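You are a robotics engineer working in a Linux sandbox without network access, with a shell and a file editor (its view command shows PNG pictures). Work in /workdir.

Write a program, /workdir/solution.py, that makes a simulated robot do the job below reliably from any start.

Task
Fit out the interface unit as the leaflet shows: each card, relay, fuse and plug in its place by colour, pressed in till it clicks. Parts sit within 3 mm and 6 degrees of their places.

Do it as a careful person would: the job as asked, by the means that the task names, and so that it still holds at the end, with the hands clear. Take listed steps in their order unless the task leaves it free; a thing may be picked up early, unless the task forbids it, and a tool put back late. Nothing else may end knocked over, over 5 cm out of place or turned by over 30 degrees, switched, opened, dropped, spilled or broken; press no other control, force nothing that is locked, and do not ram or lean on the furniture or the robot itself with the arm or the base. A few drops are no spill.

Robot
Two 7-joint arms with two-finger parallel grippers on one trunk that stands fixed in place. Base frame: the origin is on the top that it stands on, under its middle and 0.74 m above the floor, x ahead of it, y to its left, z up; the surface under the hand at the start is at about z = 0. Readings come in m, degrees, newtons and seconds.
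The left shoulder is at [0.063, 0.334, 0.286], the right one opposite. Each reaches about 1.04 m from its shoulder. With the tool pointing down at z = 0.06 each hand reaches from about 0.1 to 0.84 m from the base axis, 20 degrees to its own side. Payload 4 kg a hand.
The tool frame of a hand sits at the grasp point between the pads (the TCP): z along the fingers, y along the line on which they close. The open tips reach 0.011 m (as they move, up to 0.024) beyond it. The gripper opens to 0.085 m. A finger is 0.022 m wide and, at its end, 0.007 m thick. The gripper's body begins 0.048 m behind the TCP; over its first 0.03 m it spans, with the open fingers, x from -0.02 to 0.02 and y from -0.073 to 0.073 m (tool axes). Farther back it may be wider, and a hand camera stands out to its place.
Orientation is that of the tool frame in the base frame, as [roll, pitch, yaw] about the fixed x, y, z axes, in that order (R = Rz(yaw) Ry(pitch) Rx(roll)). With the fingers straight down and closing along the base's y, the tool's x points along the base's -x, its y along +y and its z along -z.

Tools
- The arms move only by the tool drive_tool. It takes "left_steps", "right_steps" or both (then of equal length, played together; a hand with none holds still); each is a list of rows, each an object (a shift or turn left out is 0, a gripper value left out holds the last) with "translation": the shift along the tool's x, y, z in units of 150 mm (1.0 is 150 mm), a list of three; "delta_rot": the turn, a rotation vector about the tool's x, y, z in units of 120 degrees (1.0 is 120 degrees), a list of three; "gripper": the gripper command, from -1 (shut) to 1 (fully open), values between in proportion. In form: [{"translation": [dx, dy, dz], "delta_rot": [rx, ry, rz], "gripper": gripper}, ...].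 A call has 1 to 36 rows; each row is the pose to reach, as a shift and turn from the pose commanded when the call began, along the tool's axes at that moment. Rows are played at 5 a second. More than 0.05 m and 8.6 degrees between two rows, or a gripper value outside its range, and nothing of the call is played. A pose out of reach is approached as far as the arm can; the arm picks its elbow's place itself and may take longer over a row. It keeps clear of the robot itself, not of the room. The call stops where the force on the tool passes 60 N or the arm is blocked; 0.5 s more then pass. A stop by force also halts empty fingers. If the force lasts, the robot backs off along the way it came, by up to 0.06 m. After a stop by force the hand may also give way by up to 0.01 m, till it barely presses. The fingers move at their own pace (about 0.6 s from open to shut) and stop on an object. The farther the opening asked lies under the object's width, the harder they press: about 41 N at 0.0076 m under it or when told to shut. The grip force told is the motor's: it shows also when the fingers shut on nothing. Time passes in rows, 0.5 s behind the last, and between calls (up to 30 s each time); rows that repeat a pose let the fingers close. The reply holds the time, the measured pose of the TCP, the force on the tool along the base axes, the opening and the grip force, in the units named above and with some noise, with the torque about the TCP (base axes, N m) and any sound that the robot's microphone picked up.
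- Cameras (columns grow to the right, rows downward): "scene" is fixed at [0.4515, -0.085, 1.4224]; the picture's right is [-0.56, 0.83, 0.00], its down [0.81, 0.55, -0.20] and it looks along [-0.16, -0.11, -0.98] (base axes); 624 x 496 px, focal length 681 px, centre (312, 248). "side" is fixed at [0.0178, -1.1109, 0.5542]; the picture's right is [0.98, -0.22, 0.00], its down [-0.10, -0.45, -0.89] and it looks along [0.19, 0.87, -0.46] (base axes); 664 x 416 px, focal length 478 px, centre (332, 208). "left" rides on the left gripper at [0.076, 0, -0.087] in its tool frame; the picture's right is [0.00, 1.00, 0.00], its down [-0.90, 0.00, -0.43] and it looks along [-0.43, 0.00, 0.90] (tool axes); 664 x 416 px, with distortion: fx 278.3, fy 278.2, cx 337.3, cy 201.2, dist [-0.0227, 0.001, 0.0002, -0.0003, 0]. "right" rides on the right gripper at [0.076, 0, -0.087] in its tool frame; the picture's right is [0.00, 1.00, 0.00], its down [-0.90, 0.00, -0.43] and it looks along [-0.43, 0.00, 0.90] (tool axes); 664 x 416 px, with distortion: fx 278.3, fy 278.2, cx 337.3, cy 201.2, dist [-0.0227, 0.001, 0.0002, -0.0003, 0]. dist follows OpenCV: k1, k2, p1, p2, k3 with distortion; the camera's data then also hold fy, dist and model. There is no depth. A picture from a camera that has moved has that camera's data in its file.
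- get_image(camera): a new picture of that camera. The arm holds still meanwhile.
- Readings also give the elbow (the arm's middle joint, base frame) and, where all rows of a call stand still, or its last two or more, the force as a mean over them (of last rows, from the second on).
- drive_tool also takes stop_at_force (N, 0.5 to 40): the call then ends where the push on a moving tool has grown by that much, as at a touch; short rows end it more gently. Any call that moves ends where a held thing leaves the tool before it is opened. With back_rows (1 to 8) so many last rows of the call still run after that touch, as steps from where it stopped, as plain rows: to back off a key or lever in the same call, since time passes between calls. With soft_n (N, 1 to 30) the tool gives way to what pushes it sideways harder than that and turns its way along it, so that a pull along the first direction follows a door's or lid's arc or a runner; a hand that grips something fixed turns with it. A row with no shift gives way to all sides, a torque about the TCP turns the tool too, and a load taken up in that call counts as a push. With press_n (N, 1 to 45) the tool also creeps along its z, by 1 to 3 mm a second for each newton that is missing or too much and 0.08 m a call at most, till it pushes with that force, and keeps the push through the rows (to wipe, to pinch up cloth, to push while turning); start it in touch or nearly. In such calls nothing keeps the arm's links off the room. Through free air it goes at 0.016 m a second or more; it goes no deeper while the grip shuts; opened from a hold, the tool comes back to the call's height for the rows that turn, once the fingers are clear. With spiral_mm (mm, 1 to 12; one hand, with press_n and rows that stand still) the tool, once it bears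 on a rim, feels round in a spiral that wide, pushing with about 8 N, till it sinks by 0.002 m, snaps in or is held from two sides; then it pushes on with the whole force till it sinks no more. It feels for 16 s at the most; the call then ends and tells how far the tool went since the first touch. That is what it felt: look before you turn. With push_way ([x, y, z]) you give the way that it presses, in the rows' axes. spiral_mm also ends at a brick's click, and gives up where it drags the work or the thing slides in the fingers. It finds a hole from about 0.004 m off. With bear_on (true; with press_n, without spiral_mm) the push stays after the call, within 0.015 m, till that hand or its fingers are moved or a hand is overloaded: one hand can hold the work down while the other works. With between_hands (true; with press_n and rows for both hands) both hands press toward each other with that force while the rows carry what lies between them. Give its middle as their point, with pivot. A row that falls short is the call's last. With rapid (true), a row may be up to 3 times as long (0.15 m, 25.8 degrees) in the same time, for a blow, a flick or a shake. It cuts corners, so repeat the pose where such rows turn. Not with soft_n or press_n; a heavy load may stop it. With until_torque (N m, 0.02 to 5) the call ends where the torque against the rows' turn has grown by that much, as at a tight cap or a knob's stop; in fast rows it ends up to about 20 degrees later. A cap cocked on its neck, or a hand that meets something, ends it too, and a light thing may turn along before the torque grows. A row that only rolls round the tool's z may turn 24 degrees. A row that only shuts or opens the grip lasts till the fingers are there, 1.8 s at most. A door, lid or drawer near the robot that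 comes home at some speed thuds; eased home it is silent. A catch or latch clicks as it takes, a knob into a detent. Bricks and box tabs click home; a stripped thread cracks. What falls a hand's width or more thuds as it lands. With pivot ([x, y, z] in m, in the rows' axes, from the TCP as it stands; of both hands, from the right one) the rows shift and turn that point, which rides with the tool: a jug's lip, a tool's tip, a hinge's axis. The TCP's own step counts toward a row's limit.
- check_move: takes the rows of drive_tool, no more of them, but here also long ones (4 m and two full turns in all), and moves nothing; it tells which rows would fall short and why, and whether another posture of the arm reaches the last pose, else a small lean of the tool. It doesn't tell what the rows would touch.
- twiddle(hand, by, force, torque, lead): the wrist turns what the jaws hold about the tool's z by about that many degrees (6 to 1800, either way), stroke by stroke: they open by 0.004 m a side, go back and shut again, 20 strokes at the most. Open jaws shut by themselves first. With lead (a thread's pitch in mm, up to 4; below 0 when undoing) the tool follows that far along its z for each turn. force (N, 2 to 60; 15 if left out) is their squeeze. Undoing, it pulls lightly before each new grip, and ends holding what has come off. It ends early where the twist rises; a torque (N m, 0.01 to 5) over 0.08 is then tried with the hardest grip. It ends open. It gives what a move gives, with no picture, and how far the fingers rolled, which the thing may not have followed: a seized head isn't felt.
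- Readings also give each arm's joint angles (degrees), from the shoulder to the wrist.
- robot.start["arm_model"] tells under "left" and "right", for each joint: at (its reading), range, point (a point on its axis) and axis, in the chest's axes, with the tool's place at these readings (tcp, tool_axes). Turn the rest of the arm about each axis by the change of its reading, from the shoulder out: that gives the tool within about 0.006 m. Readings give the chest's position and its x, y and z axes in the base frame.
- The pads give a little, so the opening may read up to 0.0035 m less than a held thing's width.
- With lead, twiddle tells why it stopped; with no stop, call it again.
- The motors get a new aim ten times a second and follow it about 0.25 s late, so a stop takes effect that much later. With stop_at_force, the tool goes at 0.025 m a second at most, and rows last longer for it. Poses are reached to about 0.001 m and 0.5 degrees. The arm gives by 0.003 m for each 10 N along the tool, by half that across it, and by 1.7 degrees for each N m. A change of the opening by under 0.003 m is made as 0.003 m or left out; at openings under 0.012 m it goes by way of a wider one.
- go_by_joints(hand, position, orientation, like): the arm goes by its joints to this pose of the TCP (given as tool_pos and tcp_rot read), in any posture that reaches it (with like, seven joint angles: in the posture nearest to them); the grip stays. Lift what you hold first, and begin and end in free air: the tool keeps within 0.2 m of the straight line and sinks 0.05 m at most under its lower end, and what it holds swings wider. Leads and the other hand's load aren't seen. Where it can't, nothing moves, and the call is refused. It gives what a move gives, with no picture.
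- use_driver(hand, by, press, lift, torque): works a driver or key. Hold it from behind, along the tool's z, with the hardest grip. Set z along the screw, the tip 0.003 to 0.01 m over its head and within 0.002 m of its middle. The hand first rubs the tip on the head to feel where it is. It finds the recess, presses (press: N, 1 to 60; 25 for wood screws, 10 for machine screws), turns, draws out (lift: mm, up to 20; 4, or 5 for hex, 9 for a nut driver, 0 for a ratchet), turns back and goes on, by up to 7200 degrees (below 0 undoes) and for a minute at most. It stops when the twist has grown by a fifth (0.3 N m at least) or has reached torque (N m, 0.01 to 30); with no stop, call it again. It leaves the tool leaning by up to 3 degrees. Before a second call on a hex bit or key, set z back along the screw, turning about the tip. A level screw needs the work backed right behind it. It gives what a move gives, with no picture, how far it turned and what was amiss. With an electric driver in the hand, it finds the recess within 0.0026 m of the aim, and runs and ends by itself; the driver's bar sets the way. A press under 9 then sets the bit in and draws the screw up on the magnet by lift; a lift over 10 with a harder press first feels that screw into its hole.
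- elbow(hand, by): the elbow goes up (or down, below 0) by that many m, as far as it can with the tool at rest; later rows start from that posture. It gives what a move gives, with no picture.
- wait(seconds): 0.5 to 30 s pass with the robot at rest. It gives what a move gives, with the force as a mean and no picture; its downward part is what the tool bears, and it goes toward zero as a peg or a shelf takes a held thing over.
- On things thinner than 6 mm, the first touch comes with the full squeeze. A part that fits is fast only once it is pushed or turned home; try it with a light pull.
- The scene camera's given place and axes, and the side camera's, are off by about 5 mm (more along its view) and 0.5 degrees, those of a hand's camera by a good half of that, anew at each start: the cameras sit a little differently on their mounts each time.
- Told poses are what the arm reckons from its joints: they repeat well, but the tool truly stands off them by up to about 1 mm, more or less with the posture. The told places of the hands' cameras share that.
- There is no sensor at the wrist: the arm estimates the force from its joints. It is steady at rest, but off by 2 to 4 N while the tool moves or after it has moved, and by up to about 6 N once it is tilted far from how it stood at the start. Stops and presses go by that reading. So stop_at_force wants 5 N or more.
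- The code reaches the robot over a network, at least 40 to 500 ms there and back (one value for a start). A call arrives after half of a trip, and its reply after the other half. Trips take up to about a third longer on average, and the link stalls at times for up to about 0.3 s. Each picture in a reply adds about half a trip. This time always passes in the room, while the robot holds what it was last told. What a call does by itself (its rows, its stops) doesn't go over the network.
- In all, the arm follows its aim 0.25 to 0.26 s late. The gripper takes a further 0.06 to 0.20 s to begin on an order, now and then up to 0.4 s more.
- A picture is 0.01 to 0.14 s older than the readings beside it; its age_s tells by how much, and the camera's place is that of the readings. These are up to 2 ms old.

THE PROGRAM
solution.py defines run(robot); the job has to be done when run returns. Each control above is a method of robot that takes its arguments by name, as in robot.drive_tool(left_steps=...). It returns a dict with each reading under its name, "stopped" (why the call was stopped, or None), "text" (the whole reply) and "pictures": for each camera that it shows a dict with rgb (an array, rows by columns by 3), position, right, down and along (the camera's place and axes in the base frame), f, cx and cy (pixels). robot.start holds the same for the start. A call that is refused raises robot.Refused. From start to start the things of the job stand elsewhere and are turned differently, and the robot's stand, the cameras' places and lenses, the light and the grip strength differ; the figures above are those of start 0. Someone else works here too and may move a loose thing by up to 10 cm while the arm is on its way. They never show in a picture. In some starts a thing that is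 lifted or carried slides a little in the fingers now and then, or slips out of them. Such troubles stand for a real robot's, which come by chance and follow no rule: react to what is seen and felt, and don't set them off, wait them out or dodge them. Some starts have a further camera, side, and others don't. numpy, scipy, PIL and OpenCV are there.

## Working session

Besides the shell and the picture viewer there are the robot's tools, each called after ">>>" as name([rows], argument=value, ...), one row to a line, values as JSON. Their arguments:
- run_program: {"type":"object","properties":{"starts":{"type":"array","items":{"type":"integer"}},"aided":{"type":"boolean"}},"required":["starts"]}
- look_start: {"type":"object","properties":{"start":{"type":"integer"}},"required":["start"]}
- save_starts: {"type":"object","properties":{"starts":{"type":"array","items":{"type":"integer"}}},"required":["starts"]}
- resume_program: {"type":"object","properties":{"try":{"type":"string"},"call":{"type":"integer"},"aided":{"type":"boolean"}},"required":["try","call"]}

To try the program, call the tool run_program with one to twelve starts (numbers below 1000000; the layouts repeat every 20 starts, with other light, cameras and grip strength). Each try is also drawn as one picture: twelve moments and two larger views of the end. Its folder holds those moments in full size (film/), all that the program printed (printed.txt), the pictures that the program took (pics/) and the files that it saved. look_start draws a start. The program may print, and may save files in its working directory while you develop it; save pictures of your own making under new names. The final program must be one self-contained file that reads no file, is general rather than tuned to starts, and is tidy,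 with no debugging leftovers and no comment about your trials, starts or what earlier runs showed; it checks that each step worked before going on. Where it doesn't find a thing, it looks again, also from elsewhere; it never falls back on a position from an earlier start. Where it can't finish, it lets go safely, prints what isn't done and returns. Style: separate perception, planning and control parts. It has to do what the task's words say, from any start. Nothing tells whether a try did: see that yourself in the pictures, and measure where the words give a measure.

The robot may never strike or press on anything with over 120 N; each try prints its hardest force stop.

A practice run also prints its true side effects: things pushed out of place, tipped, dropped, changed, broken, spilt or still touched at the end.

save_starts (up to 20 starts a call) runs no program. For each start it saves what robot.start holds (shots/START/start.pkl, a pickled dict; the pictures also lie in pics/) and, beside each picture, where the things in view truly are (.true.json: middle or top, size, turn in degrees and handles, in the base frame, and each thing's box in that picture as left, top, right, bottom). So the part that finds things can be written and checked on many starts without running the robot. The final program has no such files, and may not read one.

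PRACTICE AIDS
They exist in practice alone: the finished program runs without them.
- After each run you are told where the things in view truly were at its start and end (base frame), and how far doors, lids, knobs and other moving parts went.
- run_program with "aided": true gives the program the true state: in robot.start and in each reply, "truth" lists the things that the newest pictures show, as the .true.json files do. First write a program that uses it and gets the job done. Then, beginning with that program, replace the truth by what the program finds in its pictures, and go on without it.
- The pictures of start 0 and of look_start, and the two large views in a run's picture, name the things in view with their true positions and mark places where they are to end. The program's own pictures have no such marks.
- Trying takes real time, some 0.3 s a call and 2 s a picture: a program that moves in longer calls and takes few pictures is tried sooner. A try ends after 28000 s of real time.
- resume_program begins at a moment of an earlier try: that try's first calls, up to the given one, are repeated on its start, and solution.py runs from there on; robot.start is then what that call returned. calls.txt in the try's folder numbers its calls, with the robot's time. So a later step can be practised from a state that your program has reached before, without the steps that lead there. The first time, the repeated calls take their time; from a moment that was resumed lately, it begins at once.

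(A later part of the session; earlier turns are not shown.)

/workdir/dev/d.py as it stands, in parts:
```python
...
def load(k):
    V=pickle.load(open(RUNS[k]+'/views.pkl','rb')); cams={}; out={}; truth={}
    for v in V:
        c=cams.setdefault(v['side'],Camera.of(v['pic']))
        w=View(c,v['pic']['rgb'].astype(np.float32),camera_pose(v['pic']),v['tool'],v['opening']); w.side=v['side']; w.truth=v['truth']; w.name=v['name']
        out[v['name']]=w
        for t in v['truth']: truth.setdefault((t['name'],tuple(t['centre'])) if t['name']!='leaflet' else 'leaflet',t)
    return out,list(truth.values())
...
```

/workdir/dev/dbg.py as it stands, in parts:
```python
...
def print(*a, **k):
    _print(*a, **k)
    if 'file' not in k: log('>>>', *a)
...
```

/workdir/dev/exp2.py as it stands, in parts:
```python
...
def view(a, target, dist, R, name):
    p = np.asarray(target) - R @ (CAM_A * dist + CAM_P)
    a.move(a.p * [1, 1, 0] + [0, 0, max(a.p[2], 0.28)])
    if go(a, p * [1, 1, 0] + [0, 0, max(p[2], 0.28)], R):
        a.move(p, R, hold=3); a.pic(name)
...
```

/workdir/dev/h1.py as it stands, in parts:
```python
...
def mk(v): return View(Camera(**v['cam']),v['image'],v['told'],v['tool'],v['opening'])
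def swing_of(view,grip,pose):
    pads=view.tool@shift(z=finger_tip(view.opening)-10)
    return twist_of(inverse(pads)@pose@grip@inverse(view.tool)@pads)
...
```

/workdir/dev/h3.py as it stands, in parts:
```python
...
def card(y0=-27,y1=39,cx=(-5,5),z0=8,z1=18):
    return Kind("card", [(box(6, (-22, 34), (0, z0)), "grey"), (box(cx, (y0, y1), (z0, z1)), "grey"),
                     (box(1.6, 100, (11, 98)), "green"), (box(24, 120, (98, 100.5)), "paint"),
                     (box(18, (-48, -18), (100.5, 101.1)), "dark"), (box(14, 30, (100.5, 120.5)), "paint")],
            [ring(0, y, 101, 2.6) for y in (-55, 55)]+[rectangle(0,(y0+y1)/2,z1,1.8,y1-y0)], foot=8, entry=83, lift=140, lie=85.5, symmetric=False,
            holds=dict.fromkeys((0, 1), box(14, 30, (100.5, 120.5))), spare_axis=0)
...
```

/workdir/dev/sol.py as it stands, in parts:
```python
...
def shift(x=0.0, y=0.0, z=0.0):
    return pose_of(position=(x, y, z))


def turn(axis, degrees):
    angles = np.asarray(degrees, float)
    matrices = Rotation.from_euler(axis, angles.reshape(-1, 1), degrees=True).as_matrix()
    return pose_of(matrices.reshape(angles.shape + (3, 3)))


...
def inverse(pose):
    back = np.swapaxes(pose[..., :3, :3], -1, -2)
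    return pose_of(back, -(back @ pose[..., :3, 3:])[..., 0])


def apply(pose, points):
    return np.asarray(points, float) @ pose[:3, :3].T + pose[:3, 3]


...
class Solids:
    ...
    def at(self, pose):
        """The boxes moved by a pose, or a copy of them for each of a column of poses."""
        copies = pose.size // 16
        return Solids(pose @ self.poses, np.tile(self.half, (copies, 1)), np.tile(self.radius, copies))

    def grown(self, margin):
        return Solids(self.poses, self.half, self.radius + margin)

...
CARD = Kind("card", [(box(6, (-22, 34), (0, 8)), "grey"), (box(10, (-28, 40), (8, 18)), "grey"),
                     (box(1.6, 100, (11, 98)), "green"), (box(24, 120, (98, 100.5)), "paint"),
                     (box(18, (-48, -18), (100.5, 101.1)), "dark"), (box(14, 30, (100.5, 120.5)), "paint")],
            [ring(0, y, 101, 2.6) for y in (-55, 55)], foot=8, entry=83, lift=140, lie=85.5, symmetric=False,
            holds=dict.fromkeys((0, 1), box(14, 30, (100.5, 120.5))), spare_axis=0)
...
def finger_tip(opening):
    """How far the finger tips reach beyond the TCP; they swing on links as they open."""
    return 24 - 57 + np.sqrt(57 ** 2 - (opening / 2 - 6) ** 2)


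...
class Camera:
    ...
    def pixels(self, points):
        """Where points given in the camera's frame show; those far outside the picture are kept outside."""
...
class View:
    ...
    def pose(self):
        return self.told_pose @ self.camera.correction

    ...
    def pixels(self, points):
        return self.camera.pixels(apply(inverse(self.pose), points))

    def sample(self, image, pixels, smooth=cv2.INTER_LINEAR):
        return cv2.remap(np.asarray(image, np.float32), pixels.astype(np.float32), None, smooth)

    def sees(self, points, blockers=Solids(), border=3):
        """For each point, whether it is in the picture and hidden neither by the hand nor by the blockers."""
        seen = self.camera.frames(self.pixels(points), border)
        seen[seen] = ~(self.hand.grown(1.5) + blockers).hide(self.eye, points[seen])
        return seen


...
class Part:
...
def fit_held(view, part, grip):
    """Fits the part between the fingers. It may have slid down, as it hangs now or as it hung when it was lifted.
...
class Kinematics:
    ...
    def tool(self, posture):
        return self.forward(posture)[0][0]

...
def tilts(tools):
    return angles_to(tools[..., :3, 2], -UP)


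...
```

View /workdir/view/k.png

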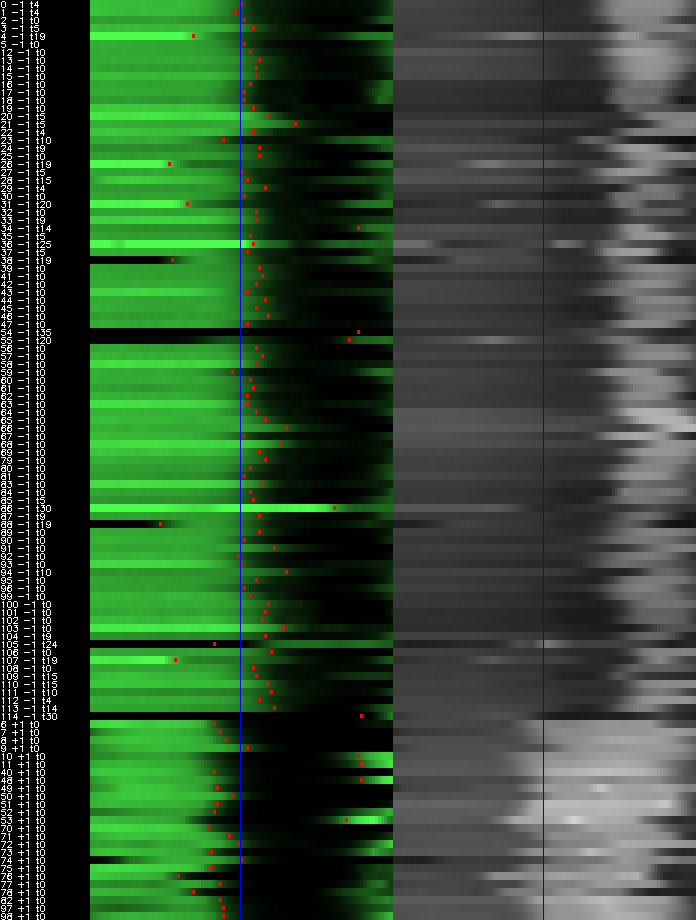

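```bash
cd /workdir; for f in runs/0{16,29,30,31}*/log.txt; do awk -v F=$f '/== socket/{s=$0; n=0; buf=""} /held|press|move short|stopped/{buf=buf"\n   "substr($0,1,170)} /press/{n++; if(n>1 || $0 !~ /snap/) bad=1; z=$0; sub(/\].*/,"",z); k=split(z,a," "); if(a[k]+0<-14) bad=1; if($0 ~ /snap/){ if(bad && s ~ /card/) print F, substr(s,1,120), buf; bad=0}}' $f; done | grep -v SLIDE | cut -c1-175 | head -120
```

```text
runs/016_start69/log.txt  349.0 #133 == socket 4 blue card  left  cost 1.5 grip 1.1 w 30 tilt 1/0 cam+0.0 [319.7 159.4] cpu 48 
    367.9 #143 held blue card sup 0.42 agr 0.63 seen 0.77 moved [ 0.2  0.7  0.1  0.  -0.1 -0.1] truth [2.2 2.  0.5]
    372.7 #146    drive_tool heard None stopped in row 3 (left hand): the force on the tool changed by as much as was asked; the commanded pose now lies on the row's line, a
    372.7 #146   move short [ -0.4   0.7 -71.6] ang 0.2 F [-0.5 -1.2  1.7]
    381.5 #147   press 36.0 [ -1.8  -0.5 -76.3] F [1.4, 0.5, 6.6] w 30.0 None 
    393.9 #148   press 36.0 [ 1.1 -0.7 -5.8] F [0.0, -1.2, 2.4] w 30.5 snap  it sank and bears again, or is held from two sides; the commanded pose is now t
runs/016_start73/log.txt  154.4 #53 == socket 0 red card  left  cost 1.6 grip 1.1 w 30 tilt 0/0 cam-0.0 [319.3 359.9] cpu 29 
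    178.8 #65 held red card sup 0.53 agr 0.92 seen 0.84 moved [ 0.1 -0.2  0.1 -0.  -0.3 -0.1] truth [-0.3  0.3  0.1]
    185.8 #68    drive_tool heard None stopped in row 16 (left hand): the force on the tool changed by as much as was asked; the commanded pose now lies on the row's line, a
    185.8 #68   move short [ -0.3  -0.6 -11. ] ang 0.6 F [-0.4  0.6  0.6]
    196.9 #69   press 36.0 [ -0.3   0.8 -21.2] F [-0.3, 2.0, 2.2] w 30.0 snap  it sank and bears again, or is held from two sides; the commanded pose is now t
runs/016_start75/log.txt  227.6 #83 == socket 2 yellow card  right  cost 2.2 grip 1.5 w 30 tilt 21/20 cam+0.3 [320.1 110.5] cpu 35 
    246.0 #93 held yellow card sup 0.49 agr 0.97 seen 0.71 moved [-0.1 -0.2 -0.1  0.1  0.6 -0.1] truth [-0.7 -0.8  0.8]
    250.7 #96    drive_tool heard None stopped in row 4 (right hand): the force on the tool changed by as much as was asked; the commanded pose now lies on the row's line, a
    250.7 #96   move short [  0.2   0.1 -68. ] ang 0.2 F [0.6 0.2 0.6]
    271.0 #97   press 36.0 [ -1.   -0.3 -73.7] F [0.9, 0.5, 8.0] w 30.1 None 
    283.2 #98   press 36.0 [-0.2  0.5 -5.8] F [0.3, 0.4, 1.5] w 30.1 snap : it sank and bears again, or is held from two sides; the commanded pose is now 
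runs/016_start76/log.txt  174.2 #65 == socket 0 red card  right  cost 1.2 grip 1.1 w 30 tilt 0/0 cam-0.0 [320.2 -38.4] cpu 34 
    194.4 #75 held red card sup 0.56 agr 0.84 seen 0.85 moved [-0.3 -0.2  6.  -0.   0.3  0.2] truth [ 0.7 -1.4  0.7]
    205.6 #79   press 36.0 [  0.2   1.1 -14.1] F [0.8, 0.1, -1.5] w 30.1 snap : it sank and bears again, or is held from two sides; the commanded pose is now 
runs/016_start76/log.txt  270.9 #112 == socket 3 green card  right  cost 1.3 grip 1.1 w 30 tilt 0/0 cam-0.0 [ 320.  -114.6] cpu 39 
    286.4 #122 held green card sup 0.54 agr 0.83 seen 0.86 moved [ 0.6 -0.6  6.5  0.  -0.6  0.2] truth [ 0.5 -2.2 -0.8]
    300.1 #126   press 36.0 [  0.    0.7 -15.3] F [1.2, -0.7, -0.6] w 30.1 snap : it sank and bears again, or is held from two sides; the commanded pose is now 
runs/016_start79/log.txt  190.4 #69 == socket 0 red card  left  cost 1.7 grip 1.1 w 30 tilt 0/0 cam-0.0 [319.1 360.8] cpu 44 
    225.4 #81 held red card sup 0.43 agr 0.75 seen 0.85 moved [-0.   0.   2.9  0.  -0.3 -0.1] truth [0.  2.3 3.6]
    230.3 #84    drive_tool heard None stopped in row 3 (left hand): the force on the tool changed by as much as was asked; the commanded pose now lies on the row's line, as
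    230.3 #84   move short [  0.7  -0.1 -71. ] ang 0.4 F [-2.4  0.5  1.6]
    240.0 #85   press 36.0 [ -1.1   1.6 -77.5] F [-1.1, 0.4, 7.9] w 30.0 None 
    247.7 #86   press 36.0 [ 1.4  0.2 -6.6] F [-0.9, 0.0, 1.3] w 30.0 snap  it sank and bears again, or is held from two sides; the commanded pose is now t
runs/016_start79/log.txt  250.9 #88 == socket 1 white card  left  cost 1.8 grip 1.1 w 30 tilt 1/0 cam-0.0 [319.2 335.4] cpu 45 
    269.4 #98 held white card sup 0.64 agr 0.67 seen 0.85 moved [ 0.6  0.1  2.8  0.2  0.5 -0.4] truth [0.1 0.6 2.8]
    276.8 #101    drive_tool heard None stopped in row 15 (left hand): the force on the tool changed by as much as was asked; the commanded pose now lies on the row's line, 
    276.8 #101   move short [  0.   -0.7 -16.7] ang 0.2 F [-0.6  1.1 -1.8]
    284.2 #102   press 36.0 [  0.1   0.7 -29.7] F [0.3, 0.3, 0.7] w 30.0 snap  it sank and bears again, or is held from two sides; the commanded pose is now t
runs/029_start80/log.txt  167.6 #62 == socket 0 red card  right  cost 1.3 grip 1.1 w 30 tilt 4/4 cam-0.1 [320.4 -39.8] cpu 33 
    190.4 #73 held red card sup 0.48 agr 0.94 seen 0.83 moved [ 0.1  0.1 -0.  -0.  -0.  -0.1] truth [ 0.2  0.4 -0.1]
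    199.6 #77   press 18.0  [ 0.1  0.6 -6.7] F [-4.3, -0.1, 17.0] w 30.0 None 
    202.2 #78   press 36.0  [-0.2  0.6 -4. ] F [-7.6, -1.9, 36.7] w 30.0 snap 
runs/029_start80/log.txt  206.5 #81 == socket 1 white card  right  cost 1.4 grip 1.1 w 30 tilt 4/4 cam-0.1 [320.4 -65.2] cpu 34 
    221.5 #90 held white card sup 0.58 agr 0.67 seen 0.84 moved [ 0.1 -0.7  0.2  0.  -0.5 -0. ] truth [-0.3  0.6  0.4]
    230.7 #94   press 18.0  [ 0.   0.3 -7.4] F [-5.2, 4.3, 16.5] w 30.0 None 
    233.3 #95   press 36.0  [-0.4  0.6 -4.4] F [-8.0, 0.0, 33.5] w 30.0 snap 
runs/029_start80/log.txt  238.0 #98 == socket 2 yellow card  right  cost 1.3 grip 1.1 w 30 tilt 1/0 cam-0.0 [320.5 -90.6] cpu 36 
    255.0 #108 held yellow card sup 0.54 agr 0.81 seen 0.84 moved [-0.  -0.   0.2 -0.  -0.1  0.1] truth [-1.6  0.5  0.1]
    264.4 #112   press 18.0  [-0.2  0.6 -4.9] F [-3.6, 1.4, 12.7] w 30.0 None 
    267.0 #113   press 36.0  [-0.8  0.2 -6.3] F [-8.8, 0.5, 34.1] w 30.0 snap 
runs/029_start80/log.txt  272.2 #116 == socket 3 green card  right  cost 1.4 grip 1.1 w 30 tilt 3/4 cam-0.1 [ 320.5 -116. ] cpu 38 
    289.3 #126 held green card sup 0.53 agr 0.80 seen 0.84 moved [ 0.1  0.6  1.6 -0.3  0.3  0.1] truth [-1.2  1.3  1.3]
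    298.8 #130   press 18.0  [ 0.1  0.5 -7. ] F [-4.6, -1.7, 16.8] w 30.0 None 
    301.4 #131   press 36.0  [-0.4  0.9 -4.6] F [-7.9, -2.0, 34.5] w 30.0 snap 
runs/029_start81/log.txt  232.2 #81 == socket 2 yellow card  right  cost 2.0 grip 1.5 w 30 tilt 21/20 cam+0.3 [319.5 110.1] cpu 39 
    259.4 #91 held yellow card sup 0.60 agr 0.83 seen 0.69 moved [-1.2 -0.7  2.7  0.3 -0.1 -0.3] truth [-0.7  0.5  1.2]
    269.8 #95   press 18.0  [ 0.3  0.1 -8.3] F [-3.3, -4.9, 16.4] w 30.0 None 
    272.6 #96   press 36.0  [-0.6  0.3 -3.9] F [-6.8, -11.5, 35.1] w 30.0 snap 
runs/029_start83/log.txt  190.0 #70 == socket 0 red card  left  cost 1.4 grip 1.1 w 30 tilt 0/0 cam-0.0 [321.2 360.3] cpu 42 
    212.8 #83 held red card sup 0.56 agr 0.79 seen 0.84 moved [ 0.2 -0.1  0.2 -0.1  0.5  0.1] truth [-0.5 -0.9 -0. ]
    221.6 #87   press 18.0  [ 0.4  0.  -6.5] F [-2.4, 3.2, 16.4] w 30.1 None 
    224.2 #88   press 36.0  [-0.3  0.5 -4.6] F [-6.0, 2.8, 34.7] w 30.1 snap 
runs/029_start84/log.txt  269.6 #101 == socket 1 white card  left  cost 1.8 grip 1.1 w 30 tilt 1/0 cam+0.0 [320.4 335.1] cpu 46 
    297.5 #110 held white card sup 0.56 agr 0.76 seen 0.76 moved [-0.   0.6  0.3 -0.1 -0.8  0.1] truth [0.2 1.  0.8]
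    308.0 #114   press 18.0  [-0.3  0.1 -6.2] F [-2.7, 1.0, 15.9] w 30.0 None 
    310.8 #115   press 36.0  [-0.1 -0.2 -4.8] F [-6.5, 0.3, 33.1] w 30.0 snap 
runs/029_start85/log.txt  169.7 #56 == socket 0 red card  left  cost 1.4 grip 1.1 w 30 tilt 0/0 cam+0.0 [319.8 261.1] cpu 34 
    204.1 #69 held red card sup 0.34 agr 0.86 seen 0.77 moved [ 0.2  0.5  0.2 -0.1 -0.5  0. ] truth [ 1.5  1.8 -0.1]
    215.3 #73   press 18.0  [ 0.1 -0.6 -6.4] F [-3.7, -2.6, 16.6] w 30.0 None 
    218.3 #74   press 36.0  [ 0.1  0.1 -4.4] F [-7.2, -2.1, 35.2] w 30.0 snap 
runs/029_start85/log.txt  223.8 #77 == socket 1 white card  left  cost 1.3 grip 1.1 w 30 tilt 0/0 cam+0.0 [319.7 235.7] cpu 36 
    241.8 #86 held white card sup 0.45 agr 0.59 seen 0.76 moved [ 0.2 -0.8  0.5  0.2 -0.4 -0.1] truth [0.4 0.3 2.1]
    253.2 #90   press 18.0  [-0.1 -0.2 -4.5] F [-4.8, 0.6, 16.9] w 30.0 None 
    256.1 #91   press 36.0  [ 1.   0.  -6.9] F [-6.8, 0.7, 33.7] w 30.0 snap 
runs/029_start85/log.txt  261.6 #94 == socket 2 yellow card  left  cost 1.4 grip 1.1 w 30 tilt 1/0 cam+0.0 [319.6 210.3] cpu 37 
    281.5 #103 held yellow card sup 0.48 agr 0.80 seen 0.80 moved [-0.7 -0.7  5.7  0.  -0.4  0.1] truth [0.8 0.2 1.7]
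    293.1 #107   press 18.0  [ 0.3 -0.3 -7.8] F [-3.0, 1.2, 17.1] w 30.0 None 
    296.1 #108   press 36.0  [-0.1 -0.4 -7.5] F [-6.5, 2.3, 34.5] w 30.0 snap 
runs/029_start85/log.txt  301.6 #111 == socket 3 green card  left  cost 1.3 grip 1.1 w 30 tilt 1/0 cam+0.0 [319.5 184.9] cpu 39 
    320.1 #120 held green card sup 0.37 agr 0.72 seen 0.78 moved [ 0.2 -0.   0.3 -0.1  0.2  0.1] truth [1.4 2.  0.8]
    331.6 #124   press 18.0  [ 0.  -0.1 -6.1] F [-3.3, -0.5, 17.0] w 30.0 None 
    334.6 #125   press 36.0  [ 0.  -0.5 -4.5] F [-5.4, 0.2, 34.1] w 30.0 snap 
runs/029_start87/log.txt  164.6 #60 == socket 0 red card  right  cost 1.3 grip 1.1 w 30 tilt 0/0 cam-0.0 [319.9 -39.1] cpu 32 
    190.1 #72 held red card sup 0.55 agr 0.61 seen 0.84 moved [-0.4  0.8  1.4 -0.2  0.   0.1] truth [-1.6  0.8  1.6]
    199.3 #76   press 18.0  [-0.1  0.2 -7.2] F [-3.2, 0.6, 18.2] w 30.0 None 
    201.9 #77   press 36.0  [-0.4  0.9 -4.4] F [-5.6, -2.3, 35.4] w 30.0 snap 
runs/029_start87/log.txt  206.2 #80 == socket 1 white card  right  cost 1.4 grip 1.1 w 30 tilt 1/0 cam-0.0 [320.  -64.5] cpu 34 
    224.8 #90 held white card sup 0.50 agr 0.56 seen 0.84 moved [ 0.5  0.1  0.4  0.   0.2 -0.1] truth [-0.4  0.1 -0.3]
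    234.1 #94   press 18.0  [ 0.3  0.4 -4.3] F [-4.0, 1.2, 17.2] w 30.0 None 
    243.1 #95   press 36.0 3 [-0.7  0.5 -7.4] F [-0.4, 2.9, 4.0] w 30.0 snap : it sank and bears again, or is held from two sides; the commanded pose is now 
runs/029_start87/log.txt  246.1 #97 == socket 2 yellow card  right  cost 1.4 grip 1.1 w 30 tilt 1/0 cam-0.0 [320.1 -89.9] cpu 36 
    264.1 #106 held yellow card sup 0.50 agr 0.72 seen 0.84 moved [ 0.2  0.1  0.3 -0.  -0.1  0. ] truth [-0.3  0.1 -0.4]
    273.2 #110   press 18.0  [ 0.1 -0.1 -3.8] F [-5.8, -0.4, 17.1] w 30.0 None 
    282.0 #111   press 36.0 3 [-0.1  0.3 -7.5] F [-1.7, 0.6, 3.2] w 30.0 snap : it sank and bears again, or is held from two sides; the commanded pose is now 
runs/029_start87/log.txt  285.3 #113 == socket 3 green card  right  cost 1.4 grip 1.1 w 30 tilt 1/0 cam-0.0 [ 320.2 -115.3] cpu 37 
    304.5 #123 held green card sup 0.52 agr 0.71 seen 0.85 moved [ 0.3  0.3  1.9 -0.  -0.1 -0. ] truth [-0.4 -0.5 -1.1]
    313.6 #127   press 18.0  [-0.3  0.5 -4.3] F [-5.6, 0.4, 16.6] w 30.0 None 
    322.6 #128   press 36.0 3 [-0.5  0.9 -6.7] F [-1.6, 0.4, 1.6] w 30.0 snap : it sank and bears again, or is held from two sides; the commanded pose is now 
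runs/029_start88/log.txt  220.2 #79 == socket 1 white card  right  cost 1.4 grip 1.1 w 30 tilt 1/0 cam-0.0 [321.4 -65.2] cpu 36 
    239.7 #89 held white card sup 0.59 agr 0.69 seen 0.84 moved [ 0.4 -0.6  0.3 -0.1 -0.1  0.2] truth [-0.3  0.6  0.2]
    249.5 #93   press 18.0  [ 0.2  0.5 -7.3] F [-8.5, 0.4, 16.8] w 29.9 None 
    252.2 #94   press 36.0  [-0.5  0.7 -4.6] F [-10.4, -2.0, 35.4] w 29.9 snap 
runs/029_start92/log.txt  245.4 #86 == socket 1 white card  right  cost 1.3 grip 1.1 w 30 tilt 5/4 cam+0.1 [319.6 185.2] cpu 39 
    272.1 #97 held white card sup 0.68 agr 0.66 seen 0.80 moved [ 0.5  0.3  0.5 -0.   0.4  0.1] truth [-0.2 -0.1  0.1]
    282.4 #101   press 18.0  [ 0.   0.2 -6.8] F [-1.3, 0.2, 17.3] w 30.1 None 
    285.2 #102   press 36.0  [ 0.8  0.8 -4.6] F [-1.7, -5.1, 34.6] w 30.1 snap 
runs/029_start92/log.txt  290.1 #105 == socket 2 yellow card  left  cost 1.8 grip 1.1 w 30 tilt 3/4 cam-0.1 [319.6 159.8] cpu 40 
    325.3 #118 held yellow card sup 0.49 agr 0.97 seen 0.83 moved [ 0.2 -0.   0.5  0.1 -0.9 -0.1] truth [-0.2 -0.8  0.8]
    336.0 #122   press 18.0  [ 0.4  0.2 -6.5] F [-0.3, 1.9, 17.0] w 30.1 None 
    338.8 #123   press 36.0  [-0.7 -0.2 -4.8] F [-4.5, 4.7, 35.1] w 30.1 snap 
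runs/029_start92/log.txt  344.1 #126 == socket 3 green card  right  cost 1.5 grip 1.3 w 30 tilt 11/9 cam+0.2 [319.7 134.4] cpu 42 
    371.1 #138 held green card sup 0.59 agr 0.76 seen 0.83 moved [ 0.  -0.6  3.5  0.1 -0.7  0. ] truth [0.5 0.3 3.4]
    381.6 #142   press 18.0  [ 0.6  1.  -8.1] F [-1.0, -4.5, 16.6] w 30.1 None 
    384.4 #143   press 36.0  [ 0.  -0.3 -4.7] F [-4.1, -9.8, 34.9] w 30.1 snap 
runs/029_start95/log.txt  134.7 #50 == socket 0 red card  right  cost 1.6 grip 1.3 w 30 tilt 10/9 cam+0.2 [318.9 160.9] cpu 32 
    161.6 #61 held red card sup 0.51 agr 0.66 seen 0.80 moved [ 0.4 -0.7  0.1  0.1 -0.5  0.1] truth [ 1.1 -0.3 -0.2]
    165.7 #64    drive_tool heard None stopped in row 4 (right hand): the force on the tool changed by as much as was asked; the commanded pose now lies on the row's line, a
    165.7 #64   move short [  0.4   0.4 -68.8] ang 0.2 F [ 0.7 -0.2 -0.9]
    171.6 #66   press 18.0  [-0.1  1.2 -6.1] F [-3.9, -5.1, 15.5] w 30.0 None 
    174.2 #67   press 36.0  [-0.1 -0.2 -4.9] F [-5.4, -10.6, 34.8] w 30.0 snap 
runs/029_start95/log.txt  178.8 #70 == socket 1 white card  right  cost 1.3 grip 1.1 w 30 tilt 0/0 cam-0.0 [319.1 135.5] cpu 34 
    195.6 #80 held white card sup 0.58 agr 0.39 seen 0.85 moved [-0.5 -0.5  2.5  0.2  1.2 -0.1] truth [-0.2 -0.4  2.3]
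    204.7 #84   press 18.0  [ 0.4  0.4 -9.1] F [-1.3, -7.8, 16.7] w 30.0 None 
    207.2 #85   press 36.0  [-0.7  0.3 -5.1] F [-3.8, -14.0, 36.2] w 30.0 snap 
```

```bash
cd /workdir; sed -n '/== socket 0/,/== socket 1/p' runs/031_start117/log.txt | grep -vE "locate|spots" | cut -c1-170 | head -50; ls runs/032_start117; tail -30 runs/032_start117/log.txt | cut -c1-170
```

```text
 176.4 #58 == socket 0 red card  right  cost 1.5 grip 1.2 w 30 tilt 10/10 cam+0.2 [320.1 160.5] cpu 31
 193.8 #64 refit red card sup 0.63 agr 0.96 seen 0.84 moved [-0.6 -2.2 -0.   0.  -0.   0.1] truth None
 206.6 #70 held red card sup 0.47 agr 0.62 seen 0.74 moved [ 0.  -0.6  0.1  0.1  0.4  0. ] truth None
 206.6 #70  sight [-0.7 -0.7 -0.1]
 211.5 #73    drive_tool heard None stopped in row 4 (right hand): the force on the tool changed by as much as was asked; the commanded pose now lies on the row's line, a
 211.5 #73   move short [  0.2  -0.6 -73.3] ang 0.6 F [ 0.4 -1.1  1.4]
 212.9 #74    drive_tool heard None stopped in row 3 (right hand): the force on the tool changed by as much as was asked; the commanded pose now lies on the row's line, a
 212.9 #74   move short [ -0.2   0.6 -72.8] ang 0.3 F [ 1.  -1.3 -1.2]
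 215.7 #75   press 18.0  [-0.5  1.1  0.4] F [-2.6, -4.1, 17.7] w 30.0 None 
 223.8 #76   press 36.0 3 [-1.9  0.1 -5.3] F [1.7, -1.6, -0.9] w 30.0 None : it sank and bears again, or is held from two sides; the commanded pose is now 
 241.2 #77   press 36.0 3 [-0.7 -1.1 -0.7] F [1.7, 2.7, 4.9] w 30.5 None 
 249.6 #78   press 45.0 5 [ -0.7  -5.5 -72.4] F [2.8, 1.2, 15.4] w 30.5 None 
 252.4 #79   press 45.0  [ 0.6  1.4 -3.7] F [-0.4, -5.2, 44.5] w 30.0 None 
 255.7 #80   move short [ 0.8  2.8 29.1] ang 1.7 F [ 0.4 -0.5 -2.3]
 257.1 #81 >>> Setback: the red card does not click into its socket.
 266.3 #83    drive_tool heard None stopped in row 27 (right hand): the force on the tool changed by as much as was asked; the commanded pose now lies on the row's line, 
 266.3 #83   move short [ -0.3   0.  -20. ] ang 0.1 F [ 1.2 -1.2  0.2]
 267.8 #84    drive_tool heard None stopped in row 3 (right hand): the force on the tool changed by as much as was asked; the commanded pose now lies on the row's line, a
 267.8 #84   move short [ -0.4   0.1 -20. ] ang 0.1 F [ 0.3 -1.1  0.9]
 275.8 #85   press 12 3 [  2.3   3.7 -26.5] F [0.3, 0.2, 0.0] w 30.0 None : it sank and bears again, or is held from two sides; the commanded pose is now 
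 332.8 #103 rack -114 [('yellow', -114), ('blue', -114), ('green', -114), ('white', -114)]
 340.3 #106 holder -89 ['purple relay', 'purple relay', 'orange relay', 'green plug']
 348.5 #110 identify red card 2 [ 132.2 -213.9] [] []
 356.1 #113 identify red card 3 [ 132.2 -213.9] [] []
 356.1 #113 stray red card 3 [ 132.2 -213.9   12. ] ['0.27/0.62', '0.11/0.31', '0.08/0.33'] (None, 121)
 378.5 #118 identify red card 4 [ 132.2 -213.9] [] []
 378.5 #118 stray red card 4 [ 132.2 -213.9   12. ] ['0.15/0.30', '0.07/0.40', '0.06/0.37'] (None, 137)
 415.1 #127 identify red card 2 [148.5 368.1] [] []
 428.7 #133 identify red card 3 [148.5 368.1] [] []
 428.7 #133 stray red card 3 [148.5 368.1  12. ] ['0.27/0.67', '0.15/0.63', '0.12/0.75'] (None, 35)
 445.8 #136 identify red card 4 [148.5 368.1] [] []
 445.8 #136 stray red card 4 [148.5 368.1  12. ] [] []
 460.6 #142 identify orange relay 2 [ 408.  -307.5] ['0.64/0.97', '0.34/0.97', '0.20/0.86'] None
 467.2 #144 identify pink fuse 2 [ 269.9 -373.2] [] []
 485.0 #149 identify pink fuse 3 [ 269.9 -373.2] ['0.51/0.69'] None
 493.4 #152 identify teal fuse 2 [ 147.  -315.9] ['0.48/0.87', '0.39/0.70', '0.19/0.78'] None
 497.9 #154 identify teal fuse 3 [ 147.  -315.9] ['0.52/0.82', '0.38/0.71', '0.16/0.74'] None
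 505.5 #157 identify green plug 2 [ 132.3 -210.9] ['0.51/0.84', '0.35/0.82', '0.19/0.82'] None
 517.8 #162 identify red card 2 [211.5 338. ] ['0.56/0.93', '0.56/0.93'] None
 525.2 #165 identify red card 3 [211.5 338. ] [] []
 525.2 #165 stray red card 3 [211.5 338.   51.8] ['0.66/0.73', '0.18/0.65', '0.18/0.63'] (None, 0)
 525.2 #165 SURVEYED missing []
 525.2 #165 == socket 0 red card STRAY right  cost 2.1 grip 1.7 w 30 tilt 25/25 cam+0.4 [320.1 160.5] cpu 112
 541.9 #168 refit red card sup 0.67 agr 0.97 seen 0.80 moved [-0.1 -4.2 -0.   0.1 -0.   0.2] truth None
 555.8 #174 held red card sup 0.54 agr 0.74 seen 0.58 moved [-0.1  0.   0.1 -0.1 -0.3  0.1] truth None
 555.8 #174  sight [-0.3 -0.6 -0. ]
 566.0 #178   press 18.0  [ 0.  -0.2 -4.6] F [-0.9, -6.9, 17.2] w 30.0 None 
 568.8 #179   press 36.0  [-0.3  0.2 -2.1] F [-3.8, -13.1, 34.1] w 30.0 None 
 571.6 #180   press 36.0  [ 1.4  0.4 -7. ] F [-3.0, -12.3, 35.5] w 30.0 snap 
 575.4 #182   move short [ 0.8  0.  22.3] ang 0.7 F [ 1.6 -0.7 -2.2]
calls.txt
film
film.png
pics
printed.txt
solution.pytail: cannot open 'runs/032_start117/log.txt' for reading: No such file or directory
```

```bash
cd /workdir; cat > dev/h5.py <<'E'
from h3 import *
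def seam(view,pose,pads):
    swings=np.arange(-4,4.01,0.1)
    poses=pads@turn('y',swings)@inverse(pads)@pose
    side=np.sign(apply(inverse(pose),view.eye)[0])
    line=[(0.9*side,y,18.2) for y in range(-23,36,2)]
    points=np.array([apply(one,line) for one in poses])
    vis=view.sees(points.reshape(-1,3),CARD.solids[3].at(pose).grown(1)).reshape(points.shape[:2]).mean(1)>0.5
    colours=view.sample(view.image,view.pixels(points))*view.camera.gains
    green=np.median(colours@(-0.5,1,-0.5),1)
    drops=np.convolve(green,np.repeat([-0.1,0.1],10),'valid')*np.convolve(vis,np.ones(20)/20,'valid').round(2).astype(int)
    j=drops.argmax()
    return swings[j+10]-0.05,drops[j],green[j:j+10].mean(),green[j+10:j+20].mean()
C=card(); R={1:[],-1:[]}
for i,h in enumerate(H):
    v=mk(h['views'][0]); pose=v.tool@inverse(h['grip']); pads=v.tool@shift(z=finger_tip(v.opening)-10)
    side=np.sign(pose[:3,0]@v.tool[:3,0]); lean=np.degrees(h['source'][2,0]); s0=-side*(2+lean)
    g=inverse(pads@turn('y',s0)@inverse(pads)@pose)@v.tool
    f=fit_held(v,Part(C,h['colour'],h['source']),g); t=swing_of(v,g,f.pose)
    s,d,a,b=seam(v,f.pose,pads)
    if d>3: R[side].append((s,t[4]+s))
    if i%4==0 or abs(s)>0.6 or d<6: print(i,'%+d t%d'%(side,tilts(v.tool)),'fit %.2f/%.2f'%(f.support,f.agreement),t[[0,2,4]].round(1),'seam %+.2f drop %.1f (%.1f %.1f)'%(s,d,a,b))
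for s in R: print(s,len(R[s]),np.median(R[s],0),np.std(R[s],0))
E
python3 dev/h5.py; python3 - <<'E'
import json,glob,collections
c=collections.Counter()
for f in glob.glob('/workdir/shots/*/pics/*scene.true.json'):
    d=json.load(open(f)); d=d if isinstance(d,list) else d.get('things',d)
    for t in d:
        if isinstance(t,dict) and 'tilt' in t: c[t['name'].split()[-1],t['tilt']]+=1
print(sorted(c.items()))
E
```

```text
0 -1 t4 fit 0.61/0.88 [-0.7  1.4 -0.3] seam +0.05 drop 9.2 (15.3 6.1)
4 -1 t19 fit 0.59/0.69 [-1.2  2.7 -0.2] seam +1.05 drop 4.2 (7.7 3.5)
8 +1 t0 fit 0.50/0.67 [ 0.2  0.4 -0.4] seam -0.25 drop 11.5 (18.0 6.5)
10 +1 t0 fit 0.34/0.73 [0.2 0.3 0.1] seam -1.35 drop 10.2 (16.4 6.2)
12 -1 t0 fit 0.57/0.58 [-0.4  1.5 -0.2] seam +0.15 drop 9.5 (15.6 6.1)
16 -1 t0 fit 0.61/0.78 [ 0.5  0.2 -0.4] seam +0.05 drop 7.6 (10.8 3.3)
20 -1 t5 fit 0.47/0.93 [0.7 0.6 0.1] seam +0.25 drop 8.7 (12.7 4.0)
23 -1 t10 fit 0.48/0.68 [-0.2  3.3 -0.6] seam -1.15 drop 8.6 (14.0 5.4)
24 -1 t9 fit 0.62/0.59 [ 0.2  0.3 -0.1] seam +0.05 drop 7.5 (12.7 5.2)
28 -1 t15 fit 0.60/0.76 [-0.6 -0.1 -0.1] seam +0.35 drop 11.9 (18.9 7.0)
31 -1 t20 fit 0.73/0.67 [-0.4  1.8 -0.3] seam +0.65 drop 3.5 (5.3 1.8)
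32 -1 t0 fit 0.60/0.64 [ 0.1  1.9 -0.2] seam +0.05 drop 7.3 (10.8 3.5)
36 -1 t25 fit 0.70/0.88 [-0.2 -0.  -0.2] seam -3.05 drop 0.0 (22.9 14.5)
39 -1 t0 fit 0.40/0.77 [-0.1  7.3  0.8] seam -1.75 drop 7.4 (13.0 5.6)
40 +1 t0 fit 0.35/0.64 [ 0.  -0.  -0.5] seam -0.25 drop 11.8 (20.4 8.6)
41 -1 t0 fit 0.52/0.75 [ 0.4  0.4 -0.2] seam +0.25 drop 5.9 (10.6 4.7)
44 -1 t0 fit 0.67/0.82 [-0.5  2.8  0. ] seam +0.05 drop 8.0 (12.7 4.8)
48 +1 t0 fit 0.56/0.75 [-0.2  1.7 -0.6] seam -0.05 drop 11.1 (15.6 4.5)
52 +1 t0 fit 0.41/0.77 [ 0.4  0.4 -0.5] seam -0.65 drop 13.4 (18.9 5.5)
53 +1 t0 fit 0.44/0.64 [0.  0.3 0.5] seam -1.95 drop 14.9 (21.0 6.1)
54 -1 t35 fit 0.63/1.00 [ 0.2  0.3 -0.1] seam -3.05 drop 0.0 (-25.2 -25.5)
55 -1 t20 fit 0.51/0.51 [ 0.2  0.3 -0.2] seam +0.55 drop 4.3 (6.4 2.1)
56 -1 t0 fit 0.56/0.78 [ 0.4  0.4 -0.1] seam -0.05 drop 7.0 (12.4 5.4)
60 -1 t0 fit 0.65/0.63 [ 0.4  0.3 -0.4] seam +0.05 drop 8.5 (13.8 5.2)
64 -1 t0 fit 0.65/0.83 [-0.7  2.7 -0.1] seam +0.05 drop 10.8 (18.2 7.4)
68 -1 t0 fit 0.60/0.91 [0.4 1.8 0.4] seam +0.15 drop 12.3 (19.9 7.5)
72 +1 t0 fit 0.69/0.91 [ 0.3  2.  -0.7] seam -0.05 drop 12.2 (19.4 7.2)
76 +1 t0 fit 0.48/0.72 [-0.1 -0.1  0.1] seam -2.05 drop 13.0 (17.6 4.6)
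78 +1 t0 fit 0.43/0.65 [0.1 0.4 0.2] seam -1.95 drop 11.0 (15.2 4.2)
80 -1 t0 fit 0.56/0.54 [ 0.5  0.3 -0.4] seam +0.15 drop 7.2 (11.6 4.4)
84 -1 t0 fit 0.67/0.85 [-0.1  0.1 -0. ] seam +0.15 drop 6.6 (10.0 3.5)
85 -1 t5 fit 0.58/0.34 [-0.  -0.1 -0.1] seam +0.15 drop 5.7 (9.9 4.2)
86 -1 t30 fit 0.55/0.98 [-0.1 -0.2  0.1] seam -3.05 drop 0.0 (23.8 22.8)
88 -1 t19 fit 0.50/0.81 [-0.3 -0.5  0.2] seam +0.15 drop 7.5 (12.4 4.8)
92 -1 t0 fit 0.46/0.80 [-0.   0.4 -0.4] seam +0.05 drop 6.9 (12.4 5.5)
96 -1 t0 fit 0.59/0.69 [ 0.   0.3 -0.4] seam +0.05 drop 5.9 (11.5 5.5)
100 -1 t0 fit 0.56/0.59 [0.3 0.3 0. ] seam +0.35 drop 6.3 (10.3 4.0)
101 -1 t0 fit 0.57/0.81 [ 0.4  0.2 -0.1] seam +0.15 drop 5.3 (9.1 3.8)
104 -1 t9 fit 0.67/0.56 [-0.2 -0.2  0.5] seam +0.05 drop 6.8 (11.1 4.3)
105 -1 t24 fit 0.44/0.69 [-0.9  1.2 -0.2] seam +3.05 drop 1.4 (11.8 10.4)
108 -1 t0 fit 0.45/0.63 [ 0.3  0.2 -0.1] seam +0.15 drop 7.2 (11.3 4.1)
111 -1 t10 fit 0.52/0.39 [0.9 0.6 0.1] seam +0.05 drop 5.4 (9.6 4.2)
112 -1 t4 fit 0.57/0.67 [ 0.4  0.5 -0.1] seam +0.15 drop 8.3 (14.1 5.8)
114 -1 t30 fit 0.57/0.76 [-0.2 -0.1 -0. ] seam -3.05 drop 0.0 (-11.6 -11.9)
1 25 [-0.15 -0.81] [0.63 0.36]
-1 85 [ 0.15 -0.04] [0.29 0.38]
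[(('card', 2), 100), (('fuse', 0), 14), (('fuse', 87), 26), (('holder', 0), 35), (('leaflet', 0), 20), (('plug', 0), 21), (('plug', 90), 19), (('relay', 0), 37), (('relay', 90), 43)]
```

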